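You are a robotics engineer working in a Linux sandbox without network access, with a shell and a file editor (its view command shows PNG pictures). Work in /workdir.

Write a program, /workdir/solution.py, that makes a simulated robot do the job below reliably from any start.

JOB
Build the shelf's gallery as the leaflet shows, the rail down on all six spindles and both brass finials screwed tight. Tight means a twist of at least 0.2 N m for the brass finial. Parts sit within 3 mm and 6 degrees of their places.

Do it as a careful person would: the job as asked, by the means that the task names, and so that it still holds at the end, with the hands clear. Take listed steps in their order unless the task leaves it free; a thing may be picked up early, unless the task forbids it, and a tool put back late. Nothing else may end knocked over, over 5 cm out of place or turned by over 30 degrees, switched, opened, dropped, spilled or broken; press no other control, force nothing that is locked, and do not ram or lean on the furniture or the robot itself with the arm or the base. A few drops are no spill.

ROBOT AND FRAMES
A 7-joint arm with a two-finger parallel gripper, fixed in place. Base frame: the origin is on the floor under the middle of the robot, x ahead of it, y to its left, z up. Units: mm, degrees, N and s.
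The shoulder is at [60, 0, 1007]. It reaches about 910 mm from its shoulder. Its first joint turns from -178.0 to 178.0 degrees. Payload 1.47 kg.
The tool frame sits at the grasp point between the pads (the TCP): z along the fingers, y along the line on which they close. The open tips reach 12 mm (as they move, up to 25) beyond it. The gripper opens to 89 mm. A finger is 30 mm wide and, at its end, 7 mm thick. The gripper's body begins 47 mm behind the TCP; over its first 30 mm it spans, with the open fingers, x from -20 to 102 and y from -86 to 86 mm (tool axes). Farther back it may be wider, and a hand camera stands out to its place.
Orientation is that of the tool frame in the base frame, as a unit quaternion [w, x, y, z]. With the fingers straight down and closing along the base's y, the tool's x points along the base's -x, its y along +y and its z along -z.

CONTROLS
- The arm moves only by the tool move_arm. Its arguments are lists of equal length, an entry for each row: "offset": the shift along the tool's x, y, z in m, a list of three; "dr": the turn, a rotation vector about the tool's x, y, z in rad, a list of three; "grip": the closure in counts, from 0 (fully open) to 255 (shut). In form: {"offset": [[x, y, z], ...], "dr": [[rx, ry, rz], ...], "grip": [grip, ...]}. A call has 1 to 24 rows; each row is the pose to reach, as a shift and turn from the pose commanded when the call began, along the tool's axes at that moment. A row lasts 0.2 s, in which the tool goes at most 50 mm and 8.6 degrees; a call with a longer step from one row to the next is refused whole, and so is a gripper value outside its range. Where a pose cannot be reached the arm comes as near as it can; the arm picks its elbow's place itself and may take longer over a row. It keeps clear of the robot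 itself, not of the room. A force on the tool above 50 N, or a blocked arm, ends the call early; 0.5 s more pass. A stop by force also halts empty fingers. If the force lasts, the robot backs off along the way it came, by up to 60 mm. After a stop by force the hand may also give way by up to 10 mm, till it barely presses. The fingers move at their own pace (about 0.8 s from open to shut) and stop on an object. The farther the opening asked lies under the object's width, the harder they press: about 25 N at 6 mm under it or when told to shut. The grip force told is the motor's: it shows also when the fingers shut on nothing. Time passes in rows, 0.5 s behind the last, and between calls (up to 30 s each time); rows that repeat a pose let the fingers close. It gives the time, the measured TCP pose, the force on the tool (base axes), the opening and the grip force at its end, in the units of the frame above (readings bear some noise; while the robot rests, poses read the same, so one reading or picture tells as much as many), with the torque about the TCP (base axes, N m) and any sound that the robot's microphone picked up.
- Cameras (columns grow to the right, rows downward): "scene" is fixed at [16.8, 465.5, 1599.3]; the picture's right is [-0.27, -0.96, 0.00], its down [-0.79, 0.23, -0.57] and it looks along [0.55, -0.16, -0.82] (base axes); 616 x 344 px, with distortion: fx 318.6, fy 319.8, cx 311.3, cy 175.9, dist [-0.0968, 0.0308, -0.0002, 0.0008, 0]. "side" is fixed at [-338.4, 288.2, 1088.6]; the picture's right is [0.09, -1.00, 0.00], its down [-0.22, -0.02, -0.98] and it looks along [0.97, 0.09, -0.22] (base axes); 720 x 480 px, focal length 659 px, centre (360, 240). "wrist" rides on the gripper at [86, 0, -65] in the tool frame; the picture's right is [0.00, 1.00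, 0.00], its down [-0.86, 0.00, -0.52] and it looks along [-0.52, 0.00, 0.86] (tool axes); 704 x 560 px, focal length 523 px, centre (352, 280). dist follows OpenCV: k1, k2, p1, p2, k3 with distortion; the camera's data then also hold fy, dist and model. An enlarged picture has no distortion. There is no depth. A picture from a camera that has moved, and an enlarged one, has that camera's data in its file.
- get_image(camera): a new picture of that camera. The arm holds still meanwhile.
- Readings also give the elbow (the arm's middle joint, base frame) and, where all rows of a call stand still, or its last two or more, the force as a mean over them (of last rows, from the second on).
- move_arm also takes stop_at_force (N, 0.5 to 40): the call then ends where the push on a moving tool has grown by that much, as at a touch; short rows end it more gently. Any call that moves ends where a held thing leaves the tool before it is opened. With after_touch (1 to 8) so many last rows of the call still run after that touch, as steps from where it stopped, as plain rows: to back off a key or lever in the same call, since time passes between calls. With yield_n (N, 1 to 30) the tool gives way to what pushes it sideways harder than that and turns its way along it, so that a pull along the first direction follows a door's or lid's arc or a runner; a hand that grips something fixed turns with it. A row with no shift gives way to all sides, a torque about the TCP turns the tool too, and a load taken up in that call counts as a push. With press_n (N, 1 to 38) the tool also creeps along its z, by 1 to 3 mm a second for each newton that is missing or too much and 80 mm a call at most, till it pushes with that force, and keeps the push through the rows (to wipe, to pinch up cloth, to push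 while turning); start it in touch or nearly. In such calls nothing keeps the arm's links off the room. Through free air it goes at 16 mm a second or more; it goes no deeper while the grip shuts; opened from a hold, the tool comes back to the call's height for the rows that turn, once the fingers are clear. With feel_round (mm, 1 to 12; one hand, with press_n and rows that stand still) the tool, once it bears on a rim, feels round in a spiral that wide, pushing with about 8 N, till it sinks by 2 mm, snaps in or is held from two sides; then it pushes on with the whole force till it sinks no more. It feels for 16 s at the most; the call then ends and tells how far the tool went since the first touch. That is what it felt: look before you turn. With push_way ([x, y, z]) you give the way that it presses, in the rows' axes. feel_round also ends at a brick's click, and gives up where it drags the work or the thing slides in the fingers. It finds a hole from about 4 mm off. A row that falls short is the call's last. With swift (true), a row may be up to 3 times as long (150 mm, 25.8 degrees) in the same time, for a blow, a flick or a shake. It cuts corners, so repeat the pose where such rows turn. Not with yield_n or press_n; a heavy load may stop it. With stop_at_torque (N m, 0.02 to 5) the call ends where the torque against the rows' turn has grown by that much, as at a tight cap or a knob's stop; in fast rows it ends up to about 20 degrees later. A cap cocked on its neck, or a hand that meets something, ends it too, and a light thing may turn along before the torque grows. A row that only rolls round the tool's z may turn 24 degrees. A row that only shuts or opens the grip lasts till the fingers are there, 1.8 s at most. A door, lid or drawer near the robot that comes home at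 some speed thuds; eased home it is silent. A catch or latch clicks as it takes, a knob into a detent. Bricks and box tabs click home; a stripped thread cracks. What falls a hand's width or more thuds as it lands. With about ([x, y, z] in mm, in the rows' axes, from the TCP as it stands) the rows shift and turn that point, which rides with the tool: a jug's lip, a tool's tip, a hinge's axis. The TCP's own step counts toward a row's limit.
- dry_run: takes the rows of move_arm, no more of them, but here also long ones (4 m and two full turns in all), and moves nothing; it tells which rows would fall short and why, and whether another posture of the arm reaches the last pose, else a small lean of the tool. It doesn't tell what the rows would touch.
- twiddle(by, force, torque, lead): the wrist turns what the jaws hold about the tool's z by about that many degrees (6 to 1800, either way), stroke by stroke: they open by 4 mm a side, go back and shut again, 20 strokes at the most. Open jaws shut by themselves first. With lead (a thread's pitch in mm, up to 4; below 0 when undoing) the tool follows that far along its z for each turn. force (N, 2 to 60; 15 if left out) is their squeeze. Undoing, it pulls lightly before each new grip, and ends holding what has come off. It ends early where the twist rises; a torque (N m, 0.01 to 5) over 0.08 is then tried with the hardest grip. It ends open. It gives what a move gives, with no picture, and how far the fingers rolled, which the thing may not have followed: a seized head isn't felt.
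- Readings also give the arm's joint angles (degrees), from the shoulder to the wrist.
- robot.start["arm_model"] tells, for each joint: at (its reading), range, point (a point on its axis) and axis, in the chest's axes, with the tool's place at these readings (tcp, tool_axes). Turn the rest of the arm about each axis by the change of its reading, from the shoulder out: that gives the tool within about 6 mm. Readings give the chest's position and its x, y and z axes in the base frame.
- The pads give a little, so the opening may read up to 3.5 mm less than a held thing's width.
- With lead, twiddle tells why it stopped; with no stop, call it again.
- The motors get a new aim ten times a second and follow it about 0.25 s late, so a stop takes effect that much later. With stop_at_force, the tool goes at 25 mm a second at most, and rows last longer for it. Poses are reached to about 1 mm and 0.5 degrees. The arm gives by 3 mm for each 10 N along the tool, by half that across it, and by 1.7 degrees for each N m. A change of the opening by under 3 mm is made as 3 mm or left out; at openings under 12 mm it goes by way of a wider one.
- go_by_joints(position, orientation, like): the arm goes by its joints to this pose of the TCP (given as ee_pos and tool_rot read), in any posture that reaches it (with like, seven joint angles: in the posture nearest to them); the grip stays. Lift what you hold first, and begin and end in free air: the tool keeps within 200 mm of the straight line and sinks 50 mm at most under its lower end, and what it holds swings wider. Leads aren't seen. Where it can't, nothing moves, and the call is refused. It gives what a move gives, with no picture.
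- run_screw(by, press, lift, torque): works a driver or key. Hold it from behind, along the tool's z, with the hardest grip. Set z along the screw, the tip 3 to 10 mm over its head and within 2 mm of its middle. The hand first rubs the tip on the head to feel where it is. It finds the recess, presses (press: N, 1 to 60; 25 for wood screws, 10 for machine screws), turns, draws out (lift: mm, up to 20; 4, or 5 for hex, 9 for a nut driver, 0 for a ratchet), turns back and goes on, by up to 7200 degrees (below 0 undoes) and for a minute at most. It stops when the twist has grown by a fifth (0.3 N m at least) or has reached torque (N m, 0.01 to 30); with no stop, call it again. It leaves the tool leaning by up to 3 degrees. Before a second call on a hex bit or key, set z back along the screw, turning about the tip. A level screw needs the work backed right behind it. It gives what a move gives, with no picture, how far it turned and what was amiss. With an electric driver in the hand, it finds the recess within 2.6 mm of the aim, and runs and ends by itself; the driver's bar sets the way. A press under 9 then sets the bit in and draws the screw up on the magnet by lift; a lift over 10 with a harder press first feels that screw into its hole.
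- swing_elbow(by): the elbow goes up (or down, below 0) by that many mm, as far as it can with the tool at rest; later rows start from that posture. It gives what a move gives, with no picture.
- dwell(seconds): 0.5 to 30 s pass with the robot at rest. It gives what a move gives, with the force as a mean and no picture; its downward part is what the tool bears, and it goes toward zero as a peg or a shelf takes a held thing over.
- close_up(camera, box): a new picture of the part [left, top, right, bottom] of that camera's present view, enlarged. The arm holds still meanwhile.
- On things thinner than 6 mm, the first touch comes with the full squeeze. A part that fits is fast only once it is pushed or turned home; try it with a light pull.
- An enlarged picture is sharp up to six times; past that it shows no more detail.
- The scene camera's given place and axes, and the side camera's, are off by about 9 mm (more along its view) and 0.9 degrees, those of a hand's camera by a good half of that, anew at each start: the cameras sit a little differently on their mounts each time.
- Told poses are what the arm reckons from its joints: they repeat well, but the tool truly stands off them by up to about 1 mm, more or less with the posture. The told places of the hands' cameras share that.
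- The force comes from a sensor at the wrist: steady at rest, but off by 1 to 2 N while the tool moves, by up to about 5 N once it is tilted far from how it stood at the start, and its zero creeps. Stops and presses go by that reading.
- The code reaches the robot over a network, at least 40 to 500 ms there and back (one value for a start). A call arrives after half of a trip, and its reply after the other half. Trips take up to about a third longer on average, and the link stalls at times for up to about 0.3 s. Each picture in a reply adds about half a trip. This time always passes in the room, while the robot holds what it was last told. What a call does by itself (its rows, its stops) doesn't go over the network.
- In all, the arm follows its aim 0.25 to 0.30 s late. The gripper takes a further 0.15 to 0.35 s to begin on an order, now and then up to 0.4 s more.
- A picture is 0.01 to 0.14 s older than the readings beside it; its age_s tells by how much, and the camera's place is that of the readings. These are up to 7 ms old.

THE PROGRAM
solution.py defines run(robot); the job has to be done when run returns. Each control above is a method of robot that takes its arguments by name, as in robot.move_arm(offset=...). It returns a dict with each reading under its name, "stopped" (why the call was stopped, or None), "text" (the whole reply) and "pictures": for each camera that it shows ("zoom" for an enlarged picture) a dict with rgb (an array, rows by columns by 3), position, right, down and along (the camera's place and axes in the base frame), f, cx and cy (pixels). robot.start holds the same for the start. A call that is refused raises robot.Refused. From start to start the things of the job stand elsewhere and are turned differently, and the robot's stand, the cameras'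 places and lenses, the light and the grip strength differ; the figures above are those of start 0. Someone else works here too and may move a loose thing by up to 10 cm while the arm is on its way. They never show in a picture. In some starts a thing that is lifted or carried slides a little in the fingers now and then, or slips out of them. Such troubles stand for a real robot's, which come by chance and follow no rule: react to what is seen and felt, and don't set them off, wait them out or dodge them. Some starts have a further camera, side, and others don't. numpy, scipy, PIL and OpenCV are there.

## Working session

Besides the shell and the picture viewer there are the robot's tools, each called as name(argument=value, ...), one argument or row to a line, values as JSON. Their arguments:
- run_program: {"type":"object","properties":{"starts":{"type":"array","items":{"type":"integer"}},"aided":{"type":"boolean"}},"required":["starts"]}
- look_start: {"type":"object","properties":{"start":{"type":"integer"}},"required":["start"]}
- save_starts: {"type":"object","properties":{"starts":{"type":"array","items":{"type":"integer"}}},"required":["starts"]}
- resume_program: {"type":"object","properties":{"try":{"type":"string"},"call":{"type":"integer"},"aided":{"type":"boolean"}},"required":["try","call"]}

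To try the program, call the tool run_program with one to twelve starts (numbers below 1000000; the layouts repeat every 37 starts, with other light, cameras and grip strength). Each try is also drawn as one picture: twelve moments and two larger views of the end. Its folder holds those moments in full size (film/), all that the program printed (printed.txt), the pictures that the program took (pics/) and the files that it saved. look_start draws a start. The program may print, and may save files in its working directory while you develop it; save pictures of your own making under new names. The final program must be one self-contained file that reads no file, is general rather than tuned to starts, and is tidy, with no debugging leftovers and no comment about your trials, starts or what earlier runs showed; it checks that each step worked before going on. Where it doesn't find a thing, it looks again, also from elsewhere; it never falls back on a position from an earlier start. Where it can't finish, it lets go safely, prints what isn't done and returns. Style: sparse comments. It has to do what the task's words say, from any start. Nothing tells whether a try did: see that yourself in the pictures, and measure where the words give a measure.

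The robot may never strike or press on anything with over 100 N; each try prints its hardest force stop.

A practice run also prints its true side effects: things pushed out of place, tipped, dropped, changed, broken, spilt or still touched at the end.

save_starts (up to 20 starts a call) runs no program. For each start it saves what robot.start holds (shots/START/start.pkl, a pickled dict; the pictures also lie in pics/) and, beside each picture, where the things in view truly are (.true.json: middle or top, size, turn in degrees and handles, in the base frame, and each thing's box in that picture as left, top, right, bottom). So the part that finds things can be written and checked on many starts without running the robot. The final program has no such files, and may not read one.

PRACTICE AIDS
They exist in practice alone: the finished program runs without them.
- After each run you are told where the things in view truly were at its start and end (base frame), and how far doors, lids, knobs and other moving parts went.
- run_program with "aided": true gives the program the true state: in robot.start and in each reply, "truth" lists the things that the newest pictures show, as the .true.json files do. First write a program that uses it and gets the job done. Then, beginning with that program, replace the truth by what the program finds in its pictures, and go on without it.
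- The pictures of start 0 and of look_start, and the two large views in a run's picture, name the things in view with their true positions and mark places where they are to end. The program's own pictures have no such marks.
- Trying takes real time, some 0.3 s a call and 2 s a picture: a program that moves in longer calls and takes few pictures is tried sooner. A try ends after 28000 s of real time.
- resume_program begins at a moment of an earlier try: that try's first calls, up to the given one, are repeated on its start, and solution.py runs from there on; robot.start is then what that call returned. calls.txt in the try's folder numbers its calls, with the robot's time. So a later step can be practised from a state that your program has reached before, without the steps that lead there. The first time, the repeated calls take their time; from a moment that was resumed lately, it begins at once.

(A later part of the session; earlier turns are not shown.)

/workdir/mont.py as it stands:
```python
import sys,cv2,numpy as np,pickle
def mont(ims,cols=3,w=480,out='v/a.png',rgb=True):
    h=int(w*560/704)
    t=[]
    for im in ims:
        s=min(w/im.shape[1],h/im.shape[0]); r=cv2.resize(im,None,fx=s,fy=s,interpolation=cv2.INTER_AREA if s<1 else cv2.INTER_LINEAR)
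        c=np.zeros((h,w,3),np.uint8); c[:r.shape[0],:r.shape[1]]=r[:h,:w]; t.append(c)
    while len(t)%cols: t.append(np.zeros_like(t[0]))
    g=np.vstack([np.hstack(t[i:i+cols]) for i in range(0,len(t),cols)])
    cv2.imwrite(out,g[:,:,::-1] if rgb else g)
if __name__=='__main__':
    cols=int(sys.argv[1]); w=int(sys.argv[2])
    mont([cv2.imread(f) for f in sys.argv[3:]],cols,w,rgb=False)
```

View /workdir/v/a.png

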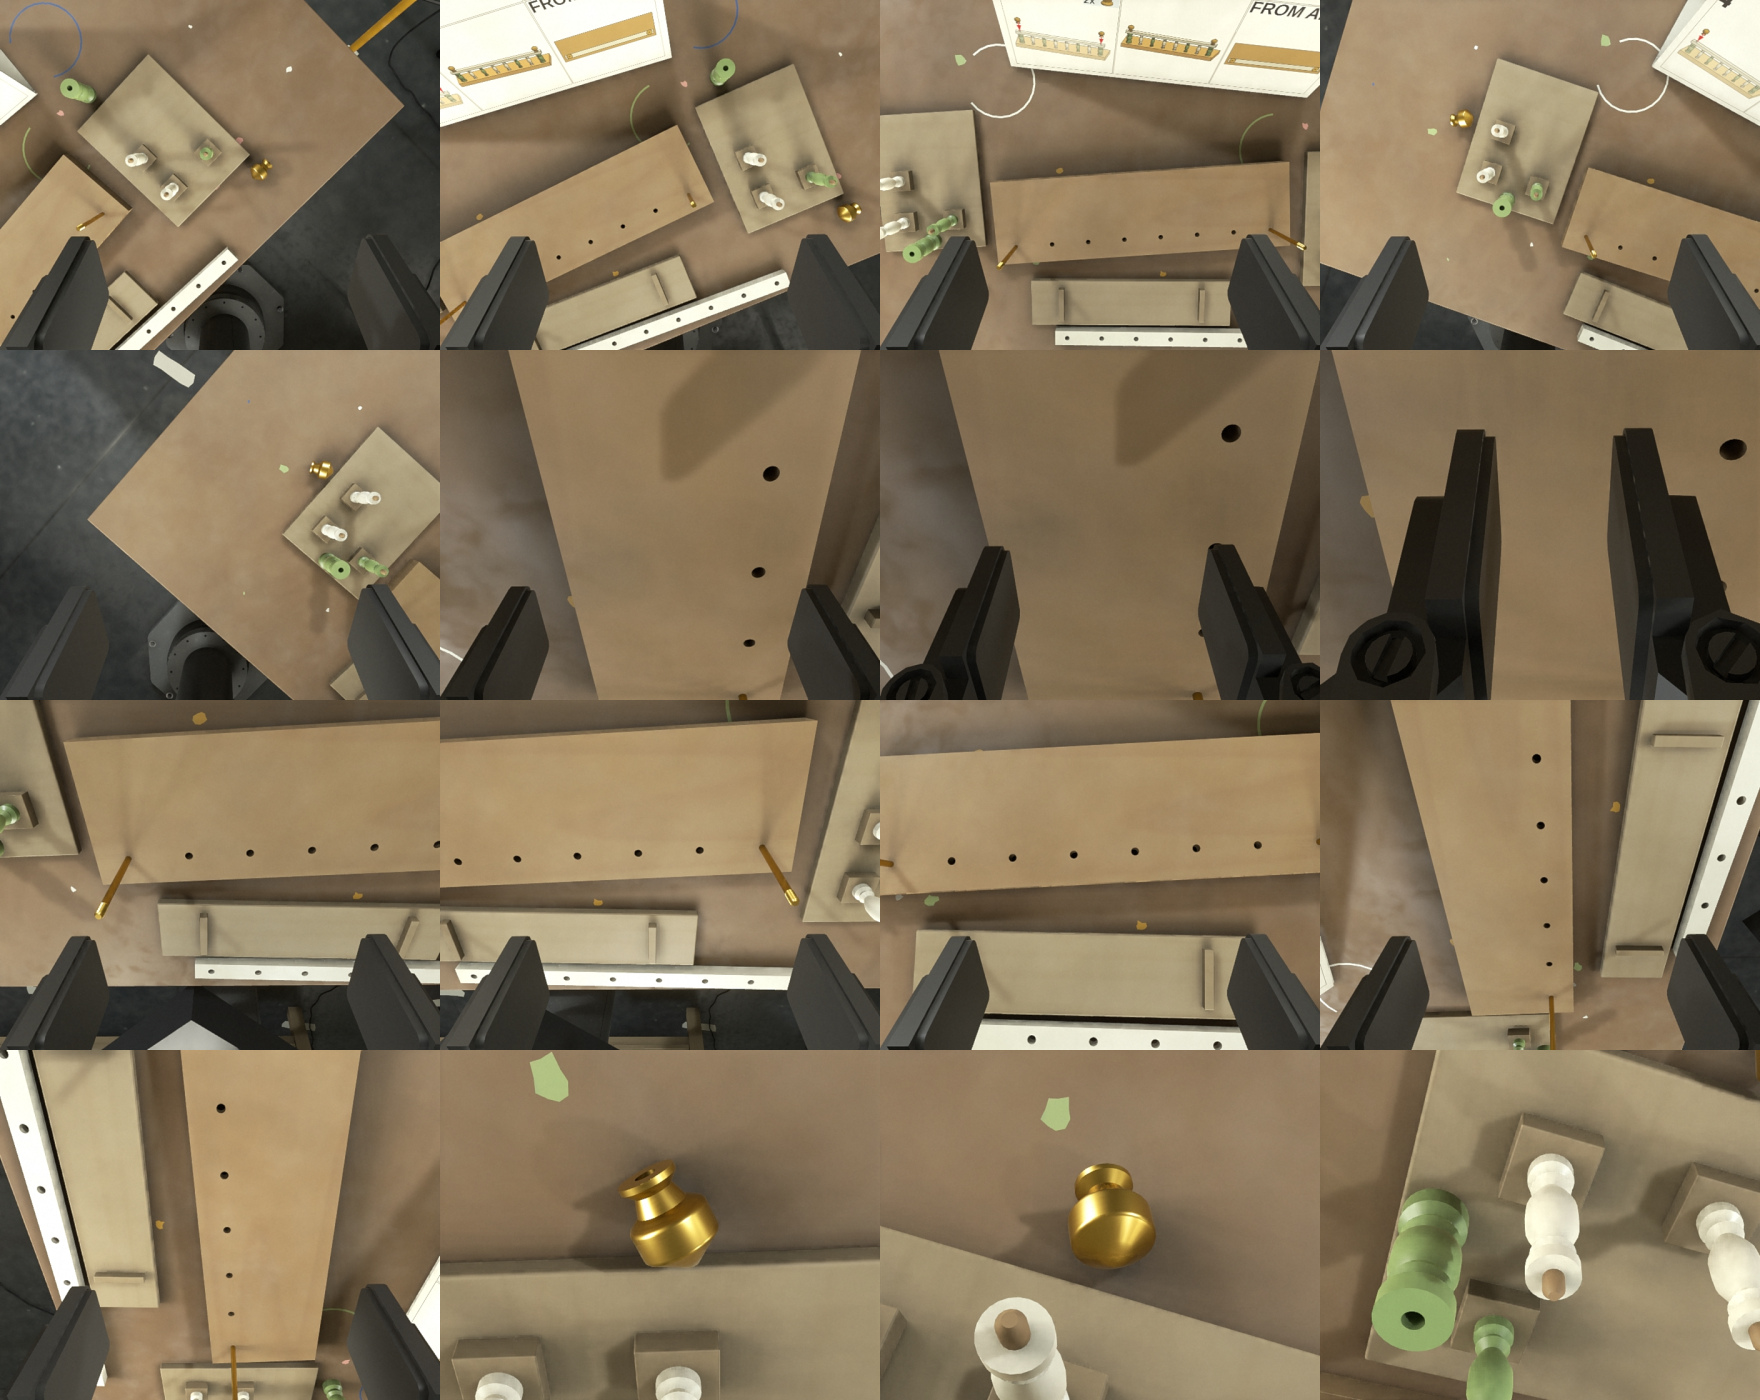

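```bash
cd /workdir; ls; cat src/a_base.py
```

```text
exp
mont.py
pics
runs
shots
solution.py
src
start0
tr.py
v
import math

import cv2
import numpy as np
from scipy.optimize import least_squares
from scipy.spatial.transform import Rotation

UP = np.array([0.0, 0.0, 1.0])


def unit(v):
    v = np.asarray(v, float)
    return v / (np.linalg.norm(v, axis=-1, keepdims=True) + 1e-12)


def norm(v):
    return float(np.linalg.norm(v))


def flat(v):
    return np.array([v[0], v[1], 0.0])


def heading(deg):
    return np.array([math.cos(math.radians(deg)), math.sin(math.radians(deg)), 0.0])


def bearing(v):
    return math.degrees(math.atan2(v[1], v[0]))


def angle(a, b):
    return math.degrees(math.acos(float(np.clip(unit(a) @ unit(b), -1, 1))))


def turn(axis, deg):
    return Rotation.from_rotvec(unit(axis) * math.radians(deg)).as_matrix()


def rotvec(R):
    return Rotation.from_matrix(R).as_rotvec()


def from_rotvec(v):
    return Rotation.from_rotvec(v).as_matrix()


def align(a, b):
    """The smallest turn that takes direction a to b."""
    c = np.cross(unit(a), unit(b))
    return turn(c if norm(c) > 1e-9 else across(a), angle(a, b))


def across(a):
    return unit(np.cross(a, [1, 0, 0] if abs(unit(a)[0]) < 0.9 else [0, 1, 0]))


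def pose(R, p):
    T = np.eye(4)
    T[:3, :3], T[:3, 3] = R, p
    return T


def inv(T):
    return pose(T[:3, :3].T, -T[:3, :3].T @ T[:3, 3])


def apply(T, p):
    return np.asarray(p, float) @ T[:3, :3].T + T[:3, 3]


def shifted(T, v):
    return pose(T[:3, :3], T[:3, 3] + v)


def turned(T, R, about):
    return pose(R @ T[:3, :3], about + R @ (T[:3, 3] - about))


def frame(z, y):
    z = unit(z)
    y = unit(y - (y @ z) * z)
    return np.column_stack([np.cross(y, z), y, z])


def blend(A, B, t):
    return pose(A[:3, :3] @ from_rotvec(t * rotvec(A[:3, :3].T @ B[:3, :3])), A[:3, 3] + t * (B[:3, 3] - A[:3, 3]))


def gap(A, B):
    return norm(A[:3, 3] - B[:3, 3]), math.degrees(norm(rotvec(A[:3, :3].T @ B[:3, :3])))


class Kinematics:
    """Closed-form kinematics of the arm; the last joint's angle spans its redundancy."""
    LINKS = [(0, 0, 0), (0, -90, 0), (0, 90, 293), (52.5, 90, 0), (77.5, 90, 342.5), (0, 90, 0), (76, -90, 247)]

    def __init__(self, start):
        model = start['arm_model']
        self.shoulder = np.array(start['chest position']) + model['point'][0]
        self.low, self.high = np.array(model['range'], float).T

    def frames(self, q):
        q = np.radians(np.atleast_2d(q) * [1, 1, 1, -1, 1, 1, 1] + [0, 0, 0, 180, 0, 0, 0])
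        T = np.tile(pose(np.eye(3), self.shoulder), (len(q), 1, 1))
        out = []
        for i, (a, alpha, d) in enumerate(self.LINKS):
            c, s = np.cos(q[:, i]), np.sin(q[:, i])
            ca, sa = math.cos(math.radians(alpha)), math.sin(math.radians(alpha))
            M = np.zeros((len(q), 4, 4))
            M[:, 0, 0], M[:, 0, 1], M[:, 0, 3] = c, -s, a
            M[:, 1, 0], M[:, 1, 1], M[:, 1, 2], M[:, 1, 3] = s * ca, c * ca, -sa, -sa * d
            M[:, 2, 0], M[:, 2, 1], M[:, 2, 2], M[:, 2, 3] = s * sa, c * sa, ca, ca * d
            M[:, 3, 3] = 1
            T = T @ M
            out.append(T)
        return np.stack(out, 1)

    def postures(self, T, q7=None):
        q7 = np.radians(np.arange(-170, 171, 5.0) if q7 is None else q7)
        R, z7 = T[:3, :3], T[:3, 2]
        x6 = np.outer(np.cos(q7), R[:, 0]) - np.outer(np.sin(q7), R[:, 1])
        z6 = np.cross(x6, z7)
        W = T[:3, 3] - 247 * z7 - 76 * x6 - self.shoulder
        L = np.linalg.norm(W, axis=1)
        l1, l2 = math.hypot(293, 52.5), math.hypot(342.5, 77.5)
        b1, b2 = math.atan2(52.5, 293), math.atan2(77.5, 342.5)
        ok = (L < l1 + l2 - 0.5) & (L > 200)
        q7, x6, z6, W, L = q7[ok], x6[ok], z6[ok], W[ok], L[ok]
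        w = W / L[:, None]
        at_wrist = np.arccos((L * L + l2 * l2 - l1 * l1) / (2 * L * l2))
        at_shoulder = np.arccos((L * L + l1 * l1 - l2 * l2) / (2 * L * l1))
        q4 = math.pi - at_wrist - at_shoulder - b1 - b2
        e1 = unit(z6 - np.sum(z6 * w, 1)[:, None] * w)
        e2 = np.cross(w, e1)
        g = at_wrist + b2
        c = np.sum(z6 * w, 1) / np.tan(g) / (np.sum(z6 * e1, 1) + 1e-12)
        out = []
        for sign in (1, -1):
            n = c[:, None] * e1 + sign * np.sqrt(np.clip(1 - c * c, 0, 1))[:, None] * e2
            z5 = np.cos(g)[:, None] * w - np.sin(g)[:, None] * n
            h = (at_shoulder + b1)[:, None]
            z3, x3 = np.cos(h) * w + np.sin(h) * n, np.sin(h) * w - np.cos(h) * n
            z4 = np.cross(x3, z3)
            x4 = np.cos(q4)[:, None] * x3 + np.sin(q4)[:, None] * z3
            x5 = np.cross(z5, z6)
            q5 = np.arctan2(np.sum(np.cross(x4, x5) * z5, 1), np.sum(x4 * x5, 1))
            q6 = np.arctan2(np.sum(np.cross(x5, x6) * z6, 1), np.sum(x5 * x6, 1))
            for flip in (1, -1):
                q2 = flip * np.arccos(np.clip(z3[:, 2], -1, 1))
                q1 = np.arctan2(flip * z3[:, 1], flip * z3[:, 0])
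                z2 = np.column_stack([-np.sin(q1), np.cos(q1), 0 * q1])
                x2 = np.cross(z2, z3)
                q3 = np.arctan2(np.sum(np.cross(x2, x3) * z3, 1), np.sum(x2 * x3, 1))
                out.append(np.degrees(np.column_stack([q1, q2, q3, math.pi - q4, q5, q6, q7]))[np.abs(c) <= 1])
        q = np.vstack(out)
        return q[np.all((q > self.low + 3) & (q < self.high - 3), 1)]
```

```bash
cd /workdir; cat src/b_vision.py src/c_space.py
```

```text
CAMERA = pose(frame([-0.517, 0, 0.856], [-0.856, 0, -0.517]), [86, 0, -64.3])


class View:
    """A picture with its camera; mount corrects the told place of the camera."""

    def __init__(self, picture, mount=np.eye(4), opening=None):
        u, _, v = np.linalg.svd(np.column_stack([picture['right'], picture['down'], picture['along']]))
        self.told = pose(u @ v, picture['position'])
        self.tool = self.told @ inv(CAMERA)
        self.rgb = np.asarray(picture['rgb'])
        self.f = float(picture['f'])
        self.centre = np.array([picture['cx'], picture['cy']]) - 0.5
        self.size = np.array(self.rgb.shape[1::-1])
        self.opening = opening
        self.cache = {}
        self.remount(mount)

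    def remount(self, mount):
        self.pose = self.told @ mount
        self.back = inv(self.pose)
        self.eye = self.pose[:3, 3]
        self.cache.pop('free', None)

    def project(self, P):
        c = apply(self.back, P)
        return c[..., :2] / np.maximum(c[..., 2:], 1.0) * self.f + self.centre

    def scale(self, P):
        """Pixels per millimetre at P."""
        return self.f / max(apply(self.back, P)[2], 1.0)

    def on_level(self, uv, z):
        uv = np.asarray(uv, float)
        ray = np.concatenate([(uv - self.centre) / self.f, np.ones(uv.shape[:-1] + (1,))], -1) @ self.pose[:3, :3].T
        return self.eye + ray * ((z - self.eye[2]) / np.minimum(ray[..., 2:], -1e-3))

    def inside(self, uv, margin=0):
        return np.all((uv >= margin) & (uv <= self.size - 1 - margin), -1)

    def free(self):
        """1 where the fingers don't hide the scene."""
        if 'free' not in self.cache:
            mask = np.ones(self.rgb.shape[:2], np.uint8)
            if self.opening is not None:
                paint(mask, [self.project(apply(self.tool, p)) for p in finger_pieces(self.opening, True)], 0)
                mask = cv2.erode(mask, np.ones((2 * int(0.004 * self.f) + 1,) * 2, np.uint8))
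            self.cache['free'] = mask
        return self.cache['free']

    def sees(self, P, margin=2):
        uv = self.project(P)
        return self.inside(uv, margin) & (lookup(self.free(), uv) > 0)

    def logs(self):
        if 'logs' not in self.cache:
            self.cache['logs'] = np.log(cv2.GaussianBlur(self.rgb.astype(np.float32), (0, 0), 0.8) + 12)
        return self.cache['logs']


def lookup(image, uv):
    i = np.clip(np.rint(uv), 0, np.array(image.shape[1::-1]) - 1).astype(int)
    return image[i[..., 1], i[..., 0]]


def sample(image, uv):
    uv = np.asarray(uv, np.float32)
    return cv2.remap(image, uv[..., 0], uv[..., 1], cv2.INTER_LINEAR, borderMode=cv2.BORDER_REPLICATE)


def paint(mask, outlines, value):
    for uv in outlines:
        hull = cv2.convexHull(np.clip(uv * 16, -2e5, 2e5).astype(np.int32))
        cv2.fillConvexPoly(mask, hull, value, cv2.LINE_8, 4)


def box(x, y, z):
    return np.array([[a, b, c] for a in x for b in y for c in z], float)


def ring(r, z, n=48):
    t = np.arange(n) * 2 * math.pi / n
    return np.column_stack([r * np.cos(t), r * np.sin(t), np.full(n, z)])


def lathe(profile, n=48):
    return [np.vstack([ring(r0, z0, n), ring(r1, z1, n)]) for (z0, r0), (z1, r1) in zip(profile, profile[1:]) if z1 > z0]


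def mirrored(half):
    return [(-z, r) for z, r in half[::-1]] + half


def tip_reach(opening):
    """How far the finger tips stand beyond the TCP."""
    return math.sqrt(55.0 ** 2 - (opening / 2 - 8.8) ** 2) - 29.8


def finger_plate(half, y0, y1, end, corner):
    t = np.radians(np.arange(0, 91, 15))
    arc = np.column_stack([half - corner + corner * np.cos(t), end - corner + corner * np.sin(t)])
    rim = np.vstack([arc, arc * [-1, 1], [[half, -39], [-half, -39]]])
    return np.array([[x, y, z] for x, z in rim for y in (y0, y1)])


FINGER = [(15.5, 2.0, 7.0, 0.0, 3.0), (14.5, 0.0, 2.0, -1.0, 3.0), (8.0, 7.0, 15.0, -6.0, 5.0)]


def finger_pieces(opening, links=False):
    pieces = [finger_plate(*p) for p in FINGER]
    if links:
        pieces += [box((-15, 15), (1, 19), (-60, -38)), box((-12, 12), (5, 36), (-70, -50))]
    return [(p + [0, opening / 2, tip_reach(opening)]) * [1, side, 1] for side in (1, -1) for p in pieces]


def outline(view, T, pieces, step):
    """Points of the silhouette of a union of convex pieces, with their outward normals in the picture."""
    shapes = [view.project(apply(T, p)) for p in pieces]
    points, normals = [], []
    for piece, uv in zip(pieces, shapes):
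        i = cv2.convexHull(uv.astype(np.float32), returnPoints=False, clockwise=False)[:, 0]
        j = np.roll(i, -1)
        d = uv[j] - uv[i]
        length = np.linalg.norm(d, axis=1) + 1e-9
        total = np.concatenate([[0], np.cumsum(length)])
        s = np.arange(step / 2, min(total[-1], 20000), step)
        k = np.searchsorted(total, s) - 1
        t = ((s - total[k]) / length[k])[:, None]
        points.append(piece[i[k]] * (1 - t) + piece[j[k]] * t)
        normals.append(d[k][:, ::-1] * [1, -1] / length[k, None])
    points, normals = np.vstack(points), np.vstack(normals)
    mask = np.zeros(view.rgb.shape[:2], np.uint8)
    paint(mask, shapes, 1)
    uv = view.project(apply(T, points))
    keep = view.inside(uv, 3) & (lookup(mask, uv + 1.8 * normals) == 0) & (lookup(mask, uv + 4 * normals) == 0)
    return points[keep], normals[keep]


# Weights on log R, G, B that rise from the surroundings into a thing of that colour.
TINTS = {'green': (-3.0, 3.6, -0.6), 'brass': (0.6, 0.6, -1.2), 'white': (-1.2, 0.0, 2.2), 'dark': (-0.6, -0.3, 0.0)}


def find_edges(view, uv, normals, tint, reach):
    """For each point, the offset along its normal to the best edge, and that edge's strength."""
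    t = np.arange(-math.ceil(reach) - 3, math.ceil(reach) + 4, 1.0)
    line = uv[:, None] + t[None, :, None] * normals[:, None]
    side = normals[:, None, ::-1] * [1.5, -1.5]
    logs = sum(sample(view.logs(), line + k * side) for k in (-1, 0, 1)) / 3
    drop = (logs[:, :-4] + 2 * logs[:, 1:-3] - 2 * logs[:, 3:-1] - logs[:, 4:]) / 3
    contrast = np.linalg.norm(drop, axis=2) / math.sqrt(3)
    if tint is None:
        strength = contrast + 2 * np.linalg.norm(drop - drop.mean(2, keepdims=True), axis=2)
    else:
        signed = drop @ TINTS[tint]
        strength = np.maximum(signed, 0) + 0.25 * contrast * (signed > -0.02)
    t = t[2:-2]
    best = np.argmax((np.sqrt(strength) * np.exp(-0.25 * (t / reach) ** 2))[:, 1:-1], 1) + 1
    rows = np.arange(len(uv))
    for _ in range(2):
        best = np.clip(best + np.argmax([strength[rows, best + k] for k in (-1, 0, 1)], 0) - 1, 1, len(t) - 2)
    a, b, c = (strength[rows, best + k] for k in (-1, 0, 1))
    peak = (b >= a) & (b >= c)
    return t[best] + np.clip((a - c) / (2 * (a - 2 * b + c) - 1e-9), -0.5, 0.5), b * peak


def fit(place, x, views, contour, reaches, prior=None):
    """Moves a model's contours onto the pictures' edges.

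    place(x, view) is the model's pose, contour(view, T) a list of (points, normals, tint),
    reaches the search ranges in mm, prior(x) further residuals in units of their spread.
    Returns x and, for each view, the share of the contour that lies on an edge.
    """
    x = np.array(x, float)
    shares = []
    for reach in list(reaches) + [None]:
        terms, shares = [], []
        for view in views:
            T = place(x, view)
            hits = total = 0
            for points, normals, tint in contour(view, T):
                if len(points) < 3:
                    continue
                world = apply(T, points)
                uv, scale = view.project(world), view.scale(world.mean(0))
                pixels = max((reach or reaches[-1]) * scale, 2.0)
                offset, strength = find_edges(view, uv, normals, tint, pixels)
                hits += np.sum((np.abs(offset) < max(1.2, 0.3 * scale)) & (strength > 0.035))
                total += len(points)
                spread = max(0.3 * pixels, 0.6)
                weight = np.clip((strength - 0.02) / 0.08, 0, 1) * 0.3
                terms.append((view, points, normals, uv + offset[:, None] * normals, weight, spread))
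            shares.append(hits / max(total, 12))
        if reach is None or not terms:
            break

        def misses(y):
            return np.concatenate([np.sum((v.project(apply(place(y, v), p)) - goal) * n, 1) / s for v, p, n, goal, _, s in terms])

        weight = np.concatenate([term[4] for term in terms])
        steps = np.eye(len(x)) * 1e-3
        r = misses(x)
        J = np.column_stack([(misses(x + d) - r) / 1e-3 for d in steps])
        p = prior(x) if prior else np.zeros(0)
        K = np.column_stack([(prior(x + d) - p) / 1e-3 for d in steps]) if prior else np.zeros((0, len(x)))
        move = np.zeros(len(x))
        for soft in (3.0, 2.0, 1.4, 1.0, 1.0):
            w = weight / (1 + ((r + J @ move) / soft) ** 2) ** 2
            move = -np.linalg.solve(J.T @ (J * w[:, None]) + K.T @ K + 1e-4 * np.eye(len(x)), J.T @ (w * r) + K.T @ p)
        x += move
    return x, shares


def nudged(T, x):
    """T shifted by x[:3] mm and turned by x[3:] degrees about its own axes."""
    return T @ pose(from_rotvec(np.radians(np.append(x[3:], np.zeros(6 - len(x))))), x[:3])


def hand_boxes(opening):
    """The hand as boxes in tool axes, one side of its mirror plane: lows and highs."""
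    y, z = opening / 2, tip_reach(opening)
    boxes = np.array([
        (-15.5, y, z - 42, 15.5, y + 7, z), (-8.5, y, z - 42, 8.5, y + 14.5, z - 6),
        (-16, y, z - 72, 16, y + 21, z - 38), (-13, y, z - 90, 13, y + 37, z - 51), (-10, y, z - 100, 10, y + 54, z - 62),
        (-29, -55, -80, 29, 55, -45), (-36, -56, -115, 36, 56, -80), (-44, -54, -190, 44, 54, -115),
        (-64, -22, -133, -30, 22, -82), (70, -25, -111, 119, 25, -59), (30, -13, -145, 92, 13, -88)])
    return boxes[:, :3], boxes[:, 3:]


def box_distance(points, low, high):
    d = np.maximum(low - points, points - high)
    return np.linalg.norm(np.maximum(d, 0), axis=-1) + np.minimum(d.max(-1), 0)


def box_edges(half, step):
    out = []
    for axis in range(3):
        along = np.linspace(-half[axis], half[axis], int(2 * half[axis] / step) + 2)
        spans = [along if k == axis else (-half[k], half[k]) for k in range(3)]
        out.append(box(*spans))
    return np.vstack(out)


class Solid:
    """An obstacle: points on its outside and, if it is a box, that box."""

    def __init__(self, T, points=None, half=None):
        self.half = None if half is None else np.array(half, float)
        self.points = apply(T, box_edges(self.half, 5) if points is None else points)
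        self.back = inv(T)
        self.middle = (self.points.min(0) + self.points.max(0)) / 2
        self.radius = np.linalg.norm(self.points - self.middle, axis=1).max()

    def distance(self, points):
        if self.half is not None:
            return box_distance(apply(self.back, points), -self.half, self.half)
        return np.linalg.norm(points[:, None] - self.points[None], axis=2).min(1)


class Space:
    """The table's height and the things on it, for keeping the arm clear."""

    def __init__(self, table):
        self.table = table
        self.solids = {}

    def near(self, P, reach, skip=()):
        return [s for name, s in self.solids.items() if name not in skip and norm(s.middle - P) < s.radius + reach]

    def hand_clearance(self, T, opening, skip=(), load=None):
        low, high = hand_boxes(opening)
        corners = np.concatenate([np.where(k, high, low) for k in box((0, 1), (0, 1), (0, 1))])
        corners = apply(T, np.vstack([corners, corners * [1, -1, 1]]))
        least = corners[:, 2].min() - self.table
        solids = self.near(apply(T, [0, 0, -60]), 190, skip)
        if solids and least > -1:
            points = apply(inv(T), np.vstack([s.points for s in solids]))
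            points[:, 1] = np.abs(points[:, 1])
            points = points[np.all((points > low.min(0) - 30) & (points < high.max(0) + 30), 1)]
            least = min([least, box_distance(points[:, None], low, high).min(initial=30)]
                        + [s.distance(corners).min() for s in solids if s.half is not None])
        if load is not None:
            least = min(least, self.load_clearance(apply(T, load), skip))
        return least

    def load_clearance(self, points, skip=()):
        middle = points.mean(0)
        solids = self.near(middle, np.linalg.norm(points - middle, axis=1).max() + 30, skip)
        return min([points[:, 2].min() - self.table] + [s.distance(points).min() for s in solids])

    def arm_clearance(self, frames):
        elbow, wrist, flange = frames[3, :3, 3], frames[5, :3, 3], apply(frames[6], [0, 0, -200])
        bend = wrist - 180 * frames[4, :3, 2]
        points = np.vstack([np.linspace(elbow, bend, 3), np.linspace(bend, wrist, 4), np.linspace(wrist, flange, 3)])
        boxes = [s for s in self.near(wrist, 400) if s.half is not None]
        return min([points[:, 2].min() - self.table - 45] + [s.distance(points).min() for s in boxes]) - 62

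    def hidden(self, eye, points, skip=()):
        """Which of the points lie behind another thing, seen from eye."""
        out = np.zeros(len(points), bool)
        rays = unit(points - eye)
        far = np.linalg.norm(points - eye, axis=1)
        for s in self.near(points.mean(0), 200, skip):
            if s.half is None:
                along = rays @ (s.points - eye).T
                off = np.sum((s.points - eye) ** 2, 1) - along ** 2
                out |= np.any((off < 9) & (along < far[:, None] - 3), 1)
            else:
                o, d = apply(s.back, eye), rays @ s.back[:3, :3].T + 1e-9
                a, b = (-s.half - o) / d, (s.half - o) / d
                enter, leave = np.minimum(a, b).max(1), np.maximum(a, b).min(1)
                out |= (leave - enter > 2) & (enter < far - 4)
        return out
```

```bash
cd /workdir; cat src/d_arm.py; cat exp/dev.py exp/vlib.py exp/e4.py; ls runs runs/009_start12
```

```text
class Trouble(Exception):
    """A step didn't work; the caller looks again and retries."""


def downward(p, camera_bearing, tilt=0):
    """A tool pose with the fingers down and the camera toward a bearing; tilt raises the camera's side."""
    x = heading(camera_bearing)
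    return pose(np.column_stack([x, np.cross(x, UP), -UP]) @ turn([0, 1, 0], tilt), p)


class Arm:
    FULL = 88.8

    def __init__(self, robot, space):
        self.robot, self.space = robot, space
        self.model = Kinematics(robot.start)
        self.mount = np.eye(4)
        self.load = None
        self.read(robot.start)
        self.aim = self.pose.copy()
        self.counts = self.counts_for(self.opening)

    def read(self, reply):
        w, x, y, z = reply['tool_rot']
        self.pose = pose(Rotation.from_quat([x, y, z, w]).as_matrix(), reply['ee_pos'])
        self.q = np.array(reply['joint angles'], float)
        self.opening = float(reply['width'])
        self.force, self.torque = np.array(reply['wrist_force']), np.array(reply['ft_torque'])
        self.stopped = reply.get('stopped') or ''
        self.text = reply['text']

    def counts_for(self, opening):
        return int(np.clip(round((self.FULL - opening) / 0.3483), 0, 255))

    def look(self, P=None, size=None):
        """A wrist picture, enlarged to size mm around P if given."""
        if P is None:
            return View(self.robot.get_image(camera='wrist')['pictures']['wrist'], self.mount, self.opening)
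        lens = self.robot.start['pictures']['wrist']
        frame_size = np.array(lens['rgb'].shape[1::-1])
        c = apply(inv(self.pose @ CAMERA @ self.mount), P)
        half = frame_size / 2 * np.clip(size * lens['f'] / max(c[2], 1) / frame_size[1], 1 / 6, 1)
        middle = np.clip(c[:2] / max(c[2], 1) * lens['f'] + [lens['cx'], lens['cy']], half, frame_size - half)
        reply = self.robot.close_up(camera='wrist', box=[int(round(v)) for v in (*(middle - half), *(middle + half))])
        return View(reply['pictures']['zoom'], self.mount, self.opening)

    def rows(self, poses, counts=None, **options):
        """Runs through the poses; returns whether the call ran to its end."""
        counts = counts or [self.counts] * len(poses)
        steps = [inv(self.aim) @ T for T in poses]
        self.read(self.robot.move_arm(offset=[(D[:3, 3] / 1000).tolist() for D in steps],
                                      dr=[rotvec(D[:3, :3]).tolist() for D in steps], grip=counts, **options))
        self.counts = counts[-1]
        miss, twist = gap(self.pose, poses[-1])
        if 'press_n' in options or 'yield_n' in options:
            self.settle()
        elif self.stopped or miss > 2.5 + 0.35 * norm(self.force) or twist > 2 + 2 * norm(self.torque):
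            path = [self.aim] + list(poses)
            path = [blend(A, B, t) for A, B in zip(path, path[1:]) for t in np.linspace(0, 1, 21)]
            self.settle()
            nearest = min(path, key=lambda T: np.dot(gap(T, self.aim), (1, 1)))
            if np.dot(gap(nearest, self.aim), (1, 1)) < 2.5:
                self.aim = nearest
            self.stopped = self.stopped or 'fell short'
        else:
            self.aim = poses[-1].copy()
        return not self.stopped

    def settle(self):
        """Takes the commanded pose from the readings, allowing for how far the arm gives."""
        z = self.pose[:3, 2]
        push = self.force if norm(self.force) > 3 else np.zeros(3)
        self.aim = shifted(self.pose, -0.15 * (push + (push @ z) * z))

    def line(self, T, step=25, **options):
        distance, twist = gap(self.aim, T)
        n = max(1, math.ceil(distance / step), math.ceil(twist / 7))
        return self.follow([blend(self.aim, T, (i + 1) / n) for i in range(n)], **options)

    def follow(self, poses, **options):
        return all(self.rows(poses[i:i + 24], **options) for i in range(0, len(poses), 24))

    def shift(self, v, step=25, **options):
        return self.line(shifted(self.aim, v), step, **options)

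    def touch(self, T, force=3.0, step=4):
        """Goes toward T; returns whether it met something on the way."""
        return not self.line(T, step, stop_at_force=force) and 'force' in self.stopped

    def open_to(self, opening):
        if self.counts != self.counts_for(opening):
            self.rows([self.aim] * 2, [self.counts_for(opening)] * 2)

    def strain(self, q):
        """How awkward postures are."""
        q = np.atleast_2d(q)
        over = np.maximum(np.abs(q - [0, 20, 0, 95, 0, 55, 0]) - [120, 60, 40, 55, 70, 65, 140], 0)
        return 0.3 * np.abs(q[:, 2]) + 0.1 * np.abs(q[:, 4]) + over @ [2, 1, 1, 3, 1, 1.5, 1.5]

    def posture(self, T, near=None, fine=False):
        """The best posture for a pose and its cost, or None."""
        Q = self.model.postures(T, np.arange(-172, 173, 1.0 if fine else 4.0))
        Q = Q[(Q[:, 3] > 30) & (np.abs(Q[:, 2]) < 110) & (Q[:, 5] > -50)]
        if not len(Q):
            return None, math.inf
        cost = self.strain(Q)
        rank = cost if near is None else 0.3 * cost + np.abs(Q - near).sum(1)
        return Q[np.argmin(rank)], cost[np.argmin(rank)]

    def reachable(self, poses):
        """The cost of passing through the poses in one posture."""
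        q, worst = self.posture(poses[0])
        for T in poses[1:]:
            if q is None:
                break
            last, (q, cost) = q, self.posture(T, q)
            worst = math.inf if q is None or np.abs(q - last).max() > 50 else max(worst, cost)
        return worst

    def lowest(self, T):
        low, high = hand_boxes(self.opening)
        points = np.concatenate([np.where(k, high, low) for k in box((0, 1), (0, 1), (0, 1))])
        points = np.vstack([points, points * [1, -1, 1]] + ([] if self.load is None else [self.load]))
        return apply(T, points)[:, 2].min()

    def raised(self, q, height):
        T = self.model.frames(q)[0, -1]
        rise = height - self.lowest(T)
        if rise < 5:
            return q
        for back in (0, 30, 70, 130):
            up, _ = self.posture(shifted(T, rise * UP - back * unit(flat(T[:3, 3] - self.model.shoulder))), q, True)
            if up is not None:
                return up
        return q

    def room(self, a, b, margin):
        """Whether the straight way in joint angles from a to b stays clear."""
        ends = self.model.frames(np.array([a, b]))[:, -1]
        distance, twist = gap(*ends)
        n = int(distance / 15 + twist / (3 if self.load is not None else 7) + np.abs(a - b).max() / 10) + 2
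        clear = [self.space.hand_clearance(T, self.opening, load=self.load) for T in ends]
        for t, F in zip(np.linspace(0, 1, n), self.model.frames(np.linspace(a, b, n))):
            need = min(margin, clear[0] - 2 + 0.2 * t * distance, clear[1] - 2 + 0.2 * (1 - t) * distance)
            if self.space.hand_clearance(F[-1], self.opening, load=self.load) < need or self.space.arm_clearance(F) < 0:
                return False
        return True

    def route(self, goal):
        ends = self.model.frames(np.array([self.q, goal]))[:, -1]
        distance, twist = gap(*ends)
        if distance < 70 and np.abs(goal - self.q).max() < 50 and self.room(self.q, goal, 12):
            return [goal]
        for height in (115, 150, 200, 290):
            a, b = (self.raised(q, self.space.table + height) for q in (self.q, goal))
            if not (self.room(self.q, a, 12) and self.room(b, goal, 12)):
                continue
            if self.room(a, b, 12):
                return [a, b, goal]
            for lift in (15, 30):
                middle = (a + b) / 2 - [0, lift, 0, 0, 0, lift, 0]
                if self.room(a, middle, 12) and self.room(middle, b, 12):
                    return [a, middle, b, goal]
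        raise Trouble('no clear way for the arm')

    def jump(self, q, T=None, splits=3):
        T = self.model.frames(q)[0, -1] if T is None else T
        x, y, z, w = Rotation.from_matrix(T[:3, :3]).as_quat()
        try:
            self.read(self.robot.go_by_joints(position=T[:3, 3].tolist(), orientation=[w, x, y, z], like=q.tolist()))
        except self.robot.Refused:
            if not splits:
                raise Trouble('the arm cannot take that posture')
            self.jump((self.q + q) / 2, None, splits - 1)
            return self.jump(q, T, splits - 1)
        self.aim = T.copy()
        if self.stopped or gap(self.pose, T)[0] > 4:
            self.settle()
            raise Trouble('the arm was stopped: ' + self.stopped)

    def travel(self, T):
        """Goes to a pose through free air, over the things on the table."""
        goal, _ = self.posture(T, fine=True)
        if goal is None:
            raise Trouble('out of reach')
        for q in self.route(goal)[:-1]:
            if np.abs(q - self.q).max() > 1 and np.abs(q - goal).max() > 1e-6:
                self.jump(q)
        self.jump(goal, T)

    def aimed(self, P, distance, camera_bearing, tilt):
        """The tool pose from which the camera has P in the middle of its picture."""
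        T = downward(np.zeros(3), camera_bearing, tilt)
        return shifted(T, P - apply(T @ CAMERA @ self.mount, [0, -0.06 * distance, distance]))

    def viewpoint(self, points, distance, slant=30, skip=(), apart=(), toward=None):
        """A pose to see the points from, slant degrees off the vertical, at an angle to the eyes in apart."""
        P = points.mean(0)
        here = bearing(self.aim[:3, 0]) if toward is None else toward
        options = []
        for swing in range(-180, 180, 20):
            for tilt in (-20, -5, 10, 25, 40, 55):
                for far in (distance, distance * 1.35):
                    T = self.aimed(P, far, here + swing, tilt)
                    eye = apply(T, CAMERA[:3, 3])
                    cost = abs(swing) * (0.1 if toward is None else 0.6) + abs(angle(eye - P, UP) - slant) + (far - distance) / 4
                    options.append((cost + sum(3 * max(0, 38 - angle(eye - P, e - P)) for e in apart), T, eye))
        best, least = None, math.inf
        for cost, T, eye in sorted(options, key=lambda o: o[0]):
            if cost >= least:
                break
            cost += 0.5 * self.posture(T)[1]
            if cost < least and self.space.hand_clearance(T, self.opening, load=self.load) > 20:
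                cost += 150 * self.space.hidden(eye, points, skip).mean()
                if cost < least:
                    best, least = T, cost
        if best is None:
            raise Trouble('no place to look from')
        return best


import pickle as _pk, functools as _ft, os as _os, time as _tm, traceback as _tb
np.set_printoptions(suppress=True,precision=2,linewidth=190)
_LOG=open('log.txt','w'); _print=print
def dbg(*a): _print(*a,file=_LOG,flush=True)
_PICS=[]
_TAG=['']
def tag(t): _TAG[0]=t
_oldlook=Arm.look
def _look(self,*a,**k):
    v=_oldlook(self,*a,**k)
    _PICS.append(dict(tag=_TAG[0],jpg=cv2.imencode('.png',v.rgb)[1] if KEEP else None,told=v.told,f=v.f,centre=v.centre,opening=v.opening,mount=self.mount,q=self.q)); v.n=len(_PICS)-1
    return v
Arm.look=_look
KEEP=True
def save(): _pk.dump(_PICS,open('pics.pkl','wb'))
def things(r,n): return [x for x in r['truth'] if n in x['name']]
import glob,pickle,sys,time
for f in sorted(glob.glob('/workdir/src/[a-y]_*.py')): exec(compile(open(f).read(),f,'exec'))
sys.path.insert(0,'/workdir')
from mont import mont
np.set_printoptions(suppress=True,precision=2,linewidth=170)
def draw(view,T,cont,im=None):
    im=view.rgb.copy() if im is None else im
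    for pts,nr,_ in cont:
        for u,n in zip(view.project(apply(T,pts)),nr):
            cv2.line(im,tuple((u*16).astype(int)),tuple(((u+3*n)*16).astype(int)),(255,0,255),1,cv2.LINE_AA,4)
    return im
def mkview(p,mount=None):
    T=p['told']
    v=View(dict(right=T[:3,0],down=T[:3,1],along=T[:3,2],position=T[:3,3],rgb=cv2.imdecode(p['jpg'],1),f=p['f'],cx=p['centre'][0]+.5,cy=p['centre'][1]+.5),p['mount'] if mount is None else mount,p['opening'])
    v.tag=p['tag']; return v
def load(d,tag=None,mount=None): return [mkview(p,mount) for p in pickle.load(open(d+'/pics.pkl','rb')) if tag is None or p['tag'].startswith(tag)]
def run(robot):
    sp=Space(740); a=Arm(robot,sp)
    b=things(robot.start,'pine')[0]
    s=[s for s in TRUTH if any('pine' in x[0] and x[1]==b['centre'] for x in TRUTH[s])][0]
    tr=TRUTH[s]
    for i,(n,c,y,t) in enumerate(tr):
        if 'leaf' in n: sp.solids[i]=Solid(pose(turn(UP,y),c),half=[210,96,133])
        elif 'board' not in n and 'rail' not in n: sp.solids[i]=Solid(pose(np.eye(3),c),half=[12,12,36])
    S=pose(turn(UP,b['yaw']),b['centre'][:2]+[751]); sp.solids['shelf']=Solid(S,half=[210,60,11])
    for k in (-1,1): sp.solids['rod',k]=Solid(pose(np.eye(3),apply(S,[182*k,-36,50])),half=[3,3,41])
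    try:
        tag('survey')
        for az in (0,22,44,66,88):
            a.travel(a.aimed(np.array([60,0,740])+600*heading(az),470,az,25)); a.look(); dbg(a.pose[:3,3],a.q)
        C=apply(S,[0,-36,11])
        tag('fing')
        a.travel(downward(apply(S,[-60,10,11+55]),-45))
        for w in (88.8,60,22):
            a.open_to(w); a.look(apply(a.pose,[0,0,12]),130 if w>80 else 100 if w>50 else 60)
        a.open_to(88.8)
        tag('holes')
        for x,az,tilt in ((-100,45,0),(100,45,0),(0,45,35),(0,-45,0),(0,135,0)):
            try: a.travel(a.aimed(apply(S,[x,-36,11]),270,az,tilt)); a.look()
            except Trouble as e: dbg(e)
        items=[(i,x) for i,x in enumerate(tr) if 'board' not in x[0] and 'leaf' not in x[0]]
        items.sort(key=lambda x:-bearing(x[1][1]))
        for i,(n,c,y,t) in items:
            eyes=[]
            if 'rail' in n:
                for x in (-165,165):
                    eyes=[]
                    for k in range(2):
                        P=np.array(c)+x*heading(y); tag(f'rail {i}')
                        a.travel(a.viewpoint(P[None],220,25,apart=eyes,toward=45 if k==0 else None)); eyes.append(a.look(P,130).eye)
                continue
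            if 'spindle' in n and (i+s)%3: continue
            for k in range(2):
                P=np.array(c); tag(f'part {i}')
                t0=_tm.time(); T=a.viewpoint(P+box([0],[0],[-10,0,10]),210,30,skip=[i],apart=eyes); t1=_tm.time()
                a.travel(T); eyes.append(a.look(P,100).eye); dbg(n,a.q,t1-t0)
    except Exception: dbg(_tb.format_exc())
    finally: save()
runs:
003_start0
004_start1
004_start2
004_start3
004_start5
005_start0
006_start0
007_start0
008_start0
009_start12
009_start29

runs/009_start12:
calls.txt
film
film.png
log.txt
pics
pics.pkl
printed.txt
solution.py
```

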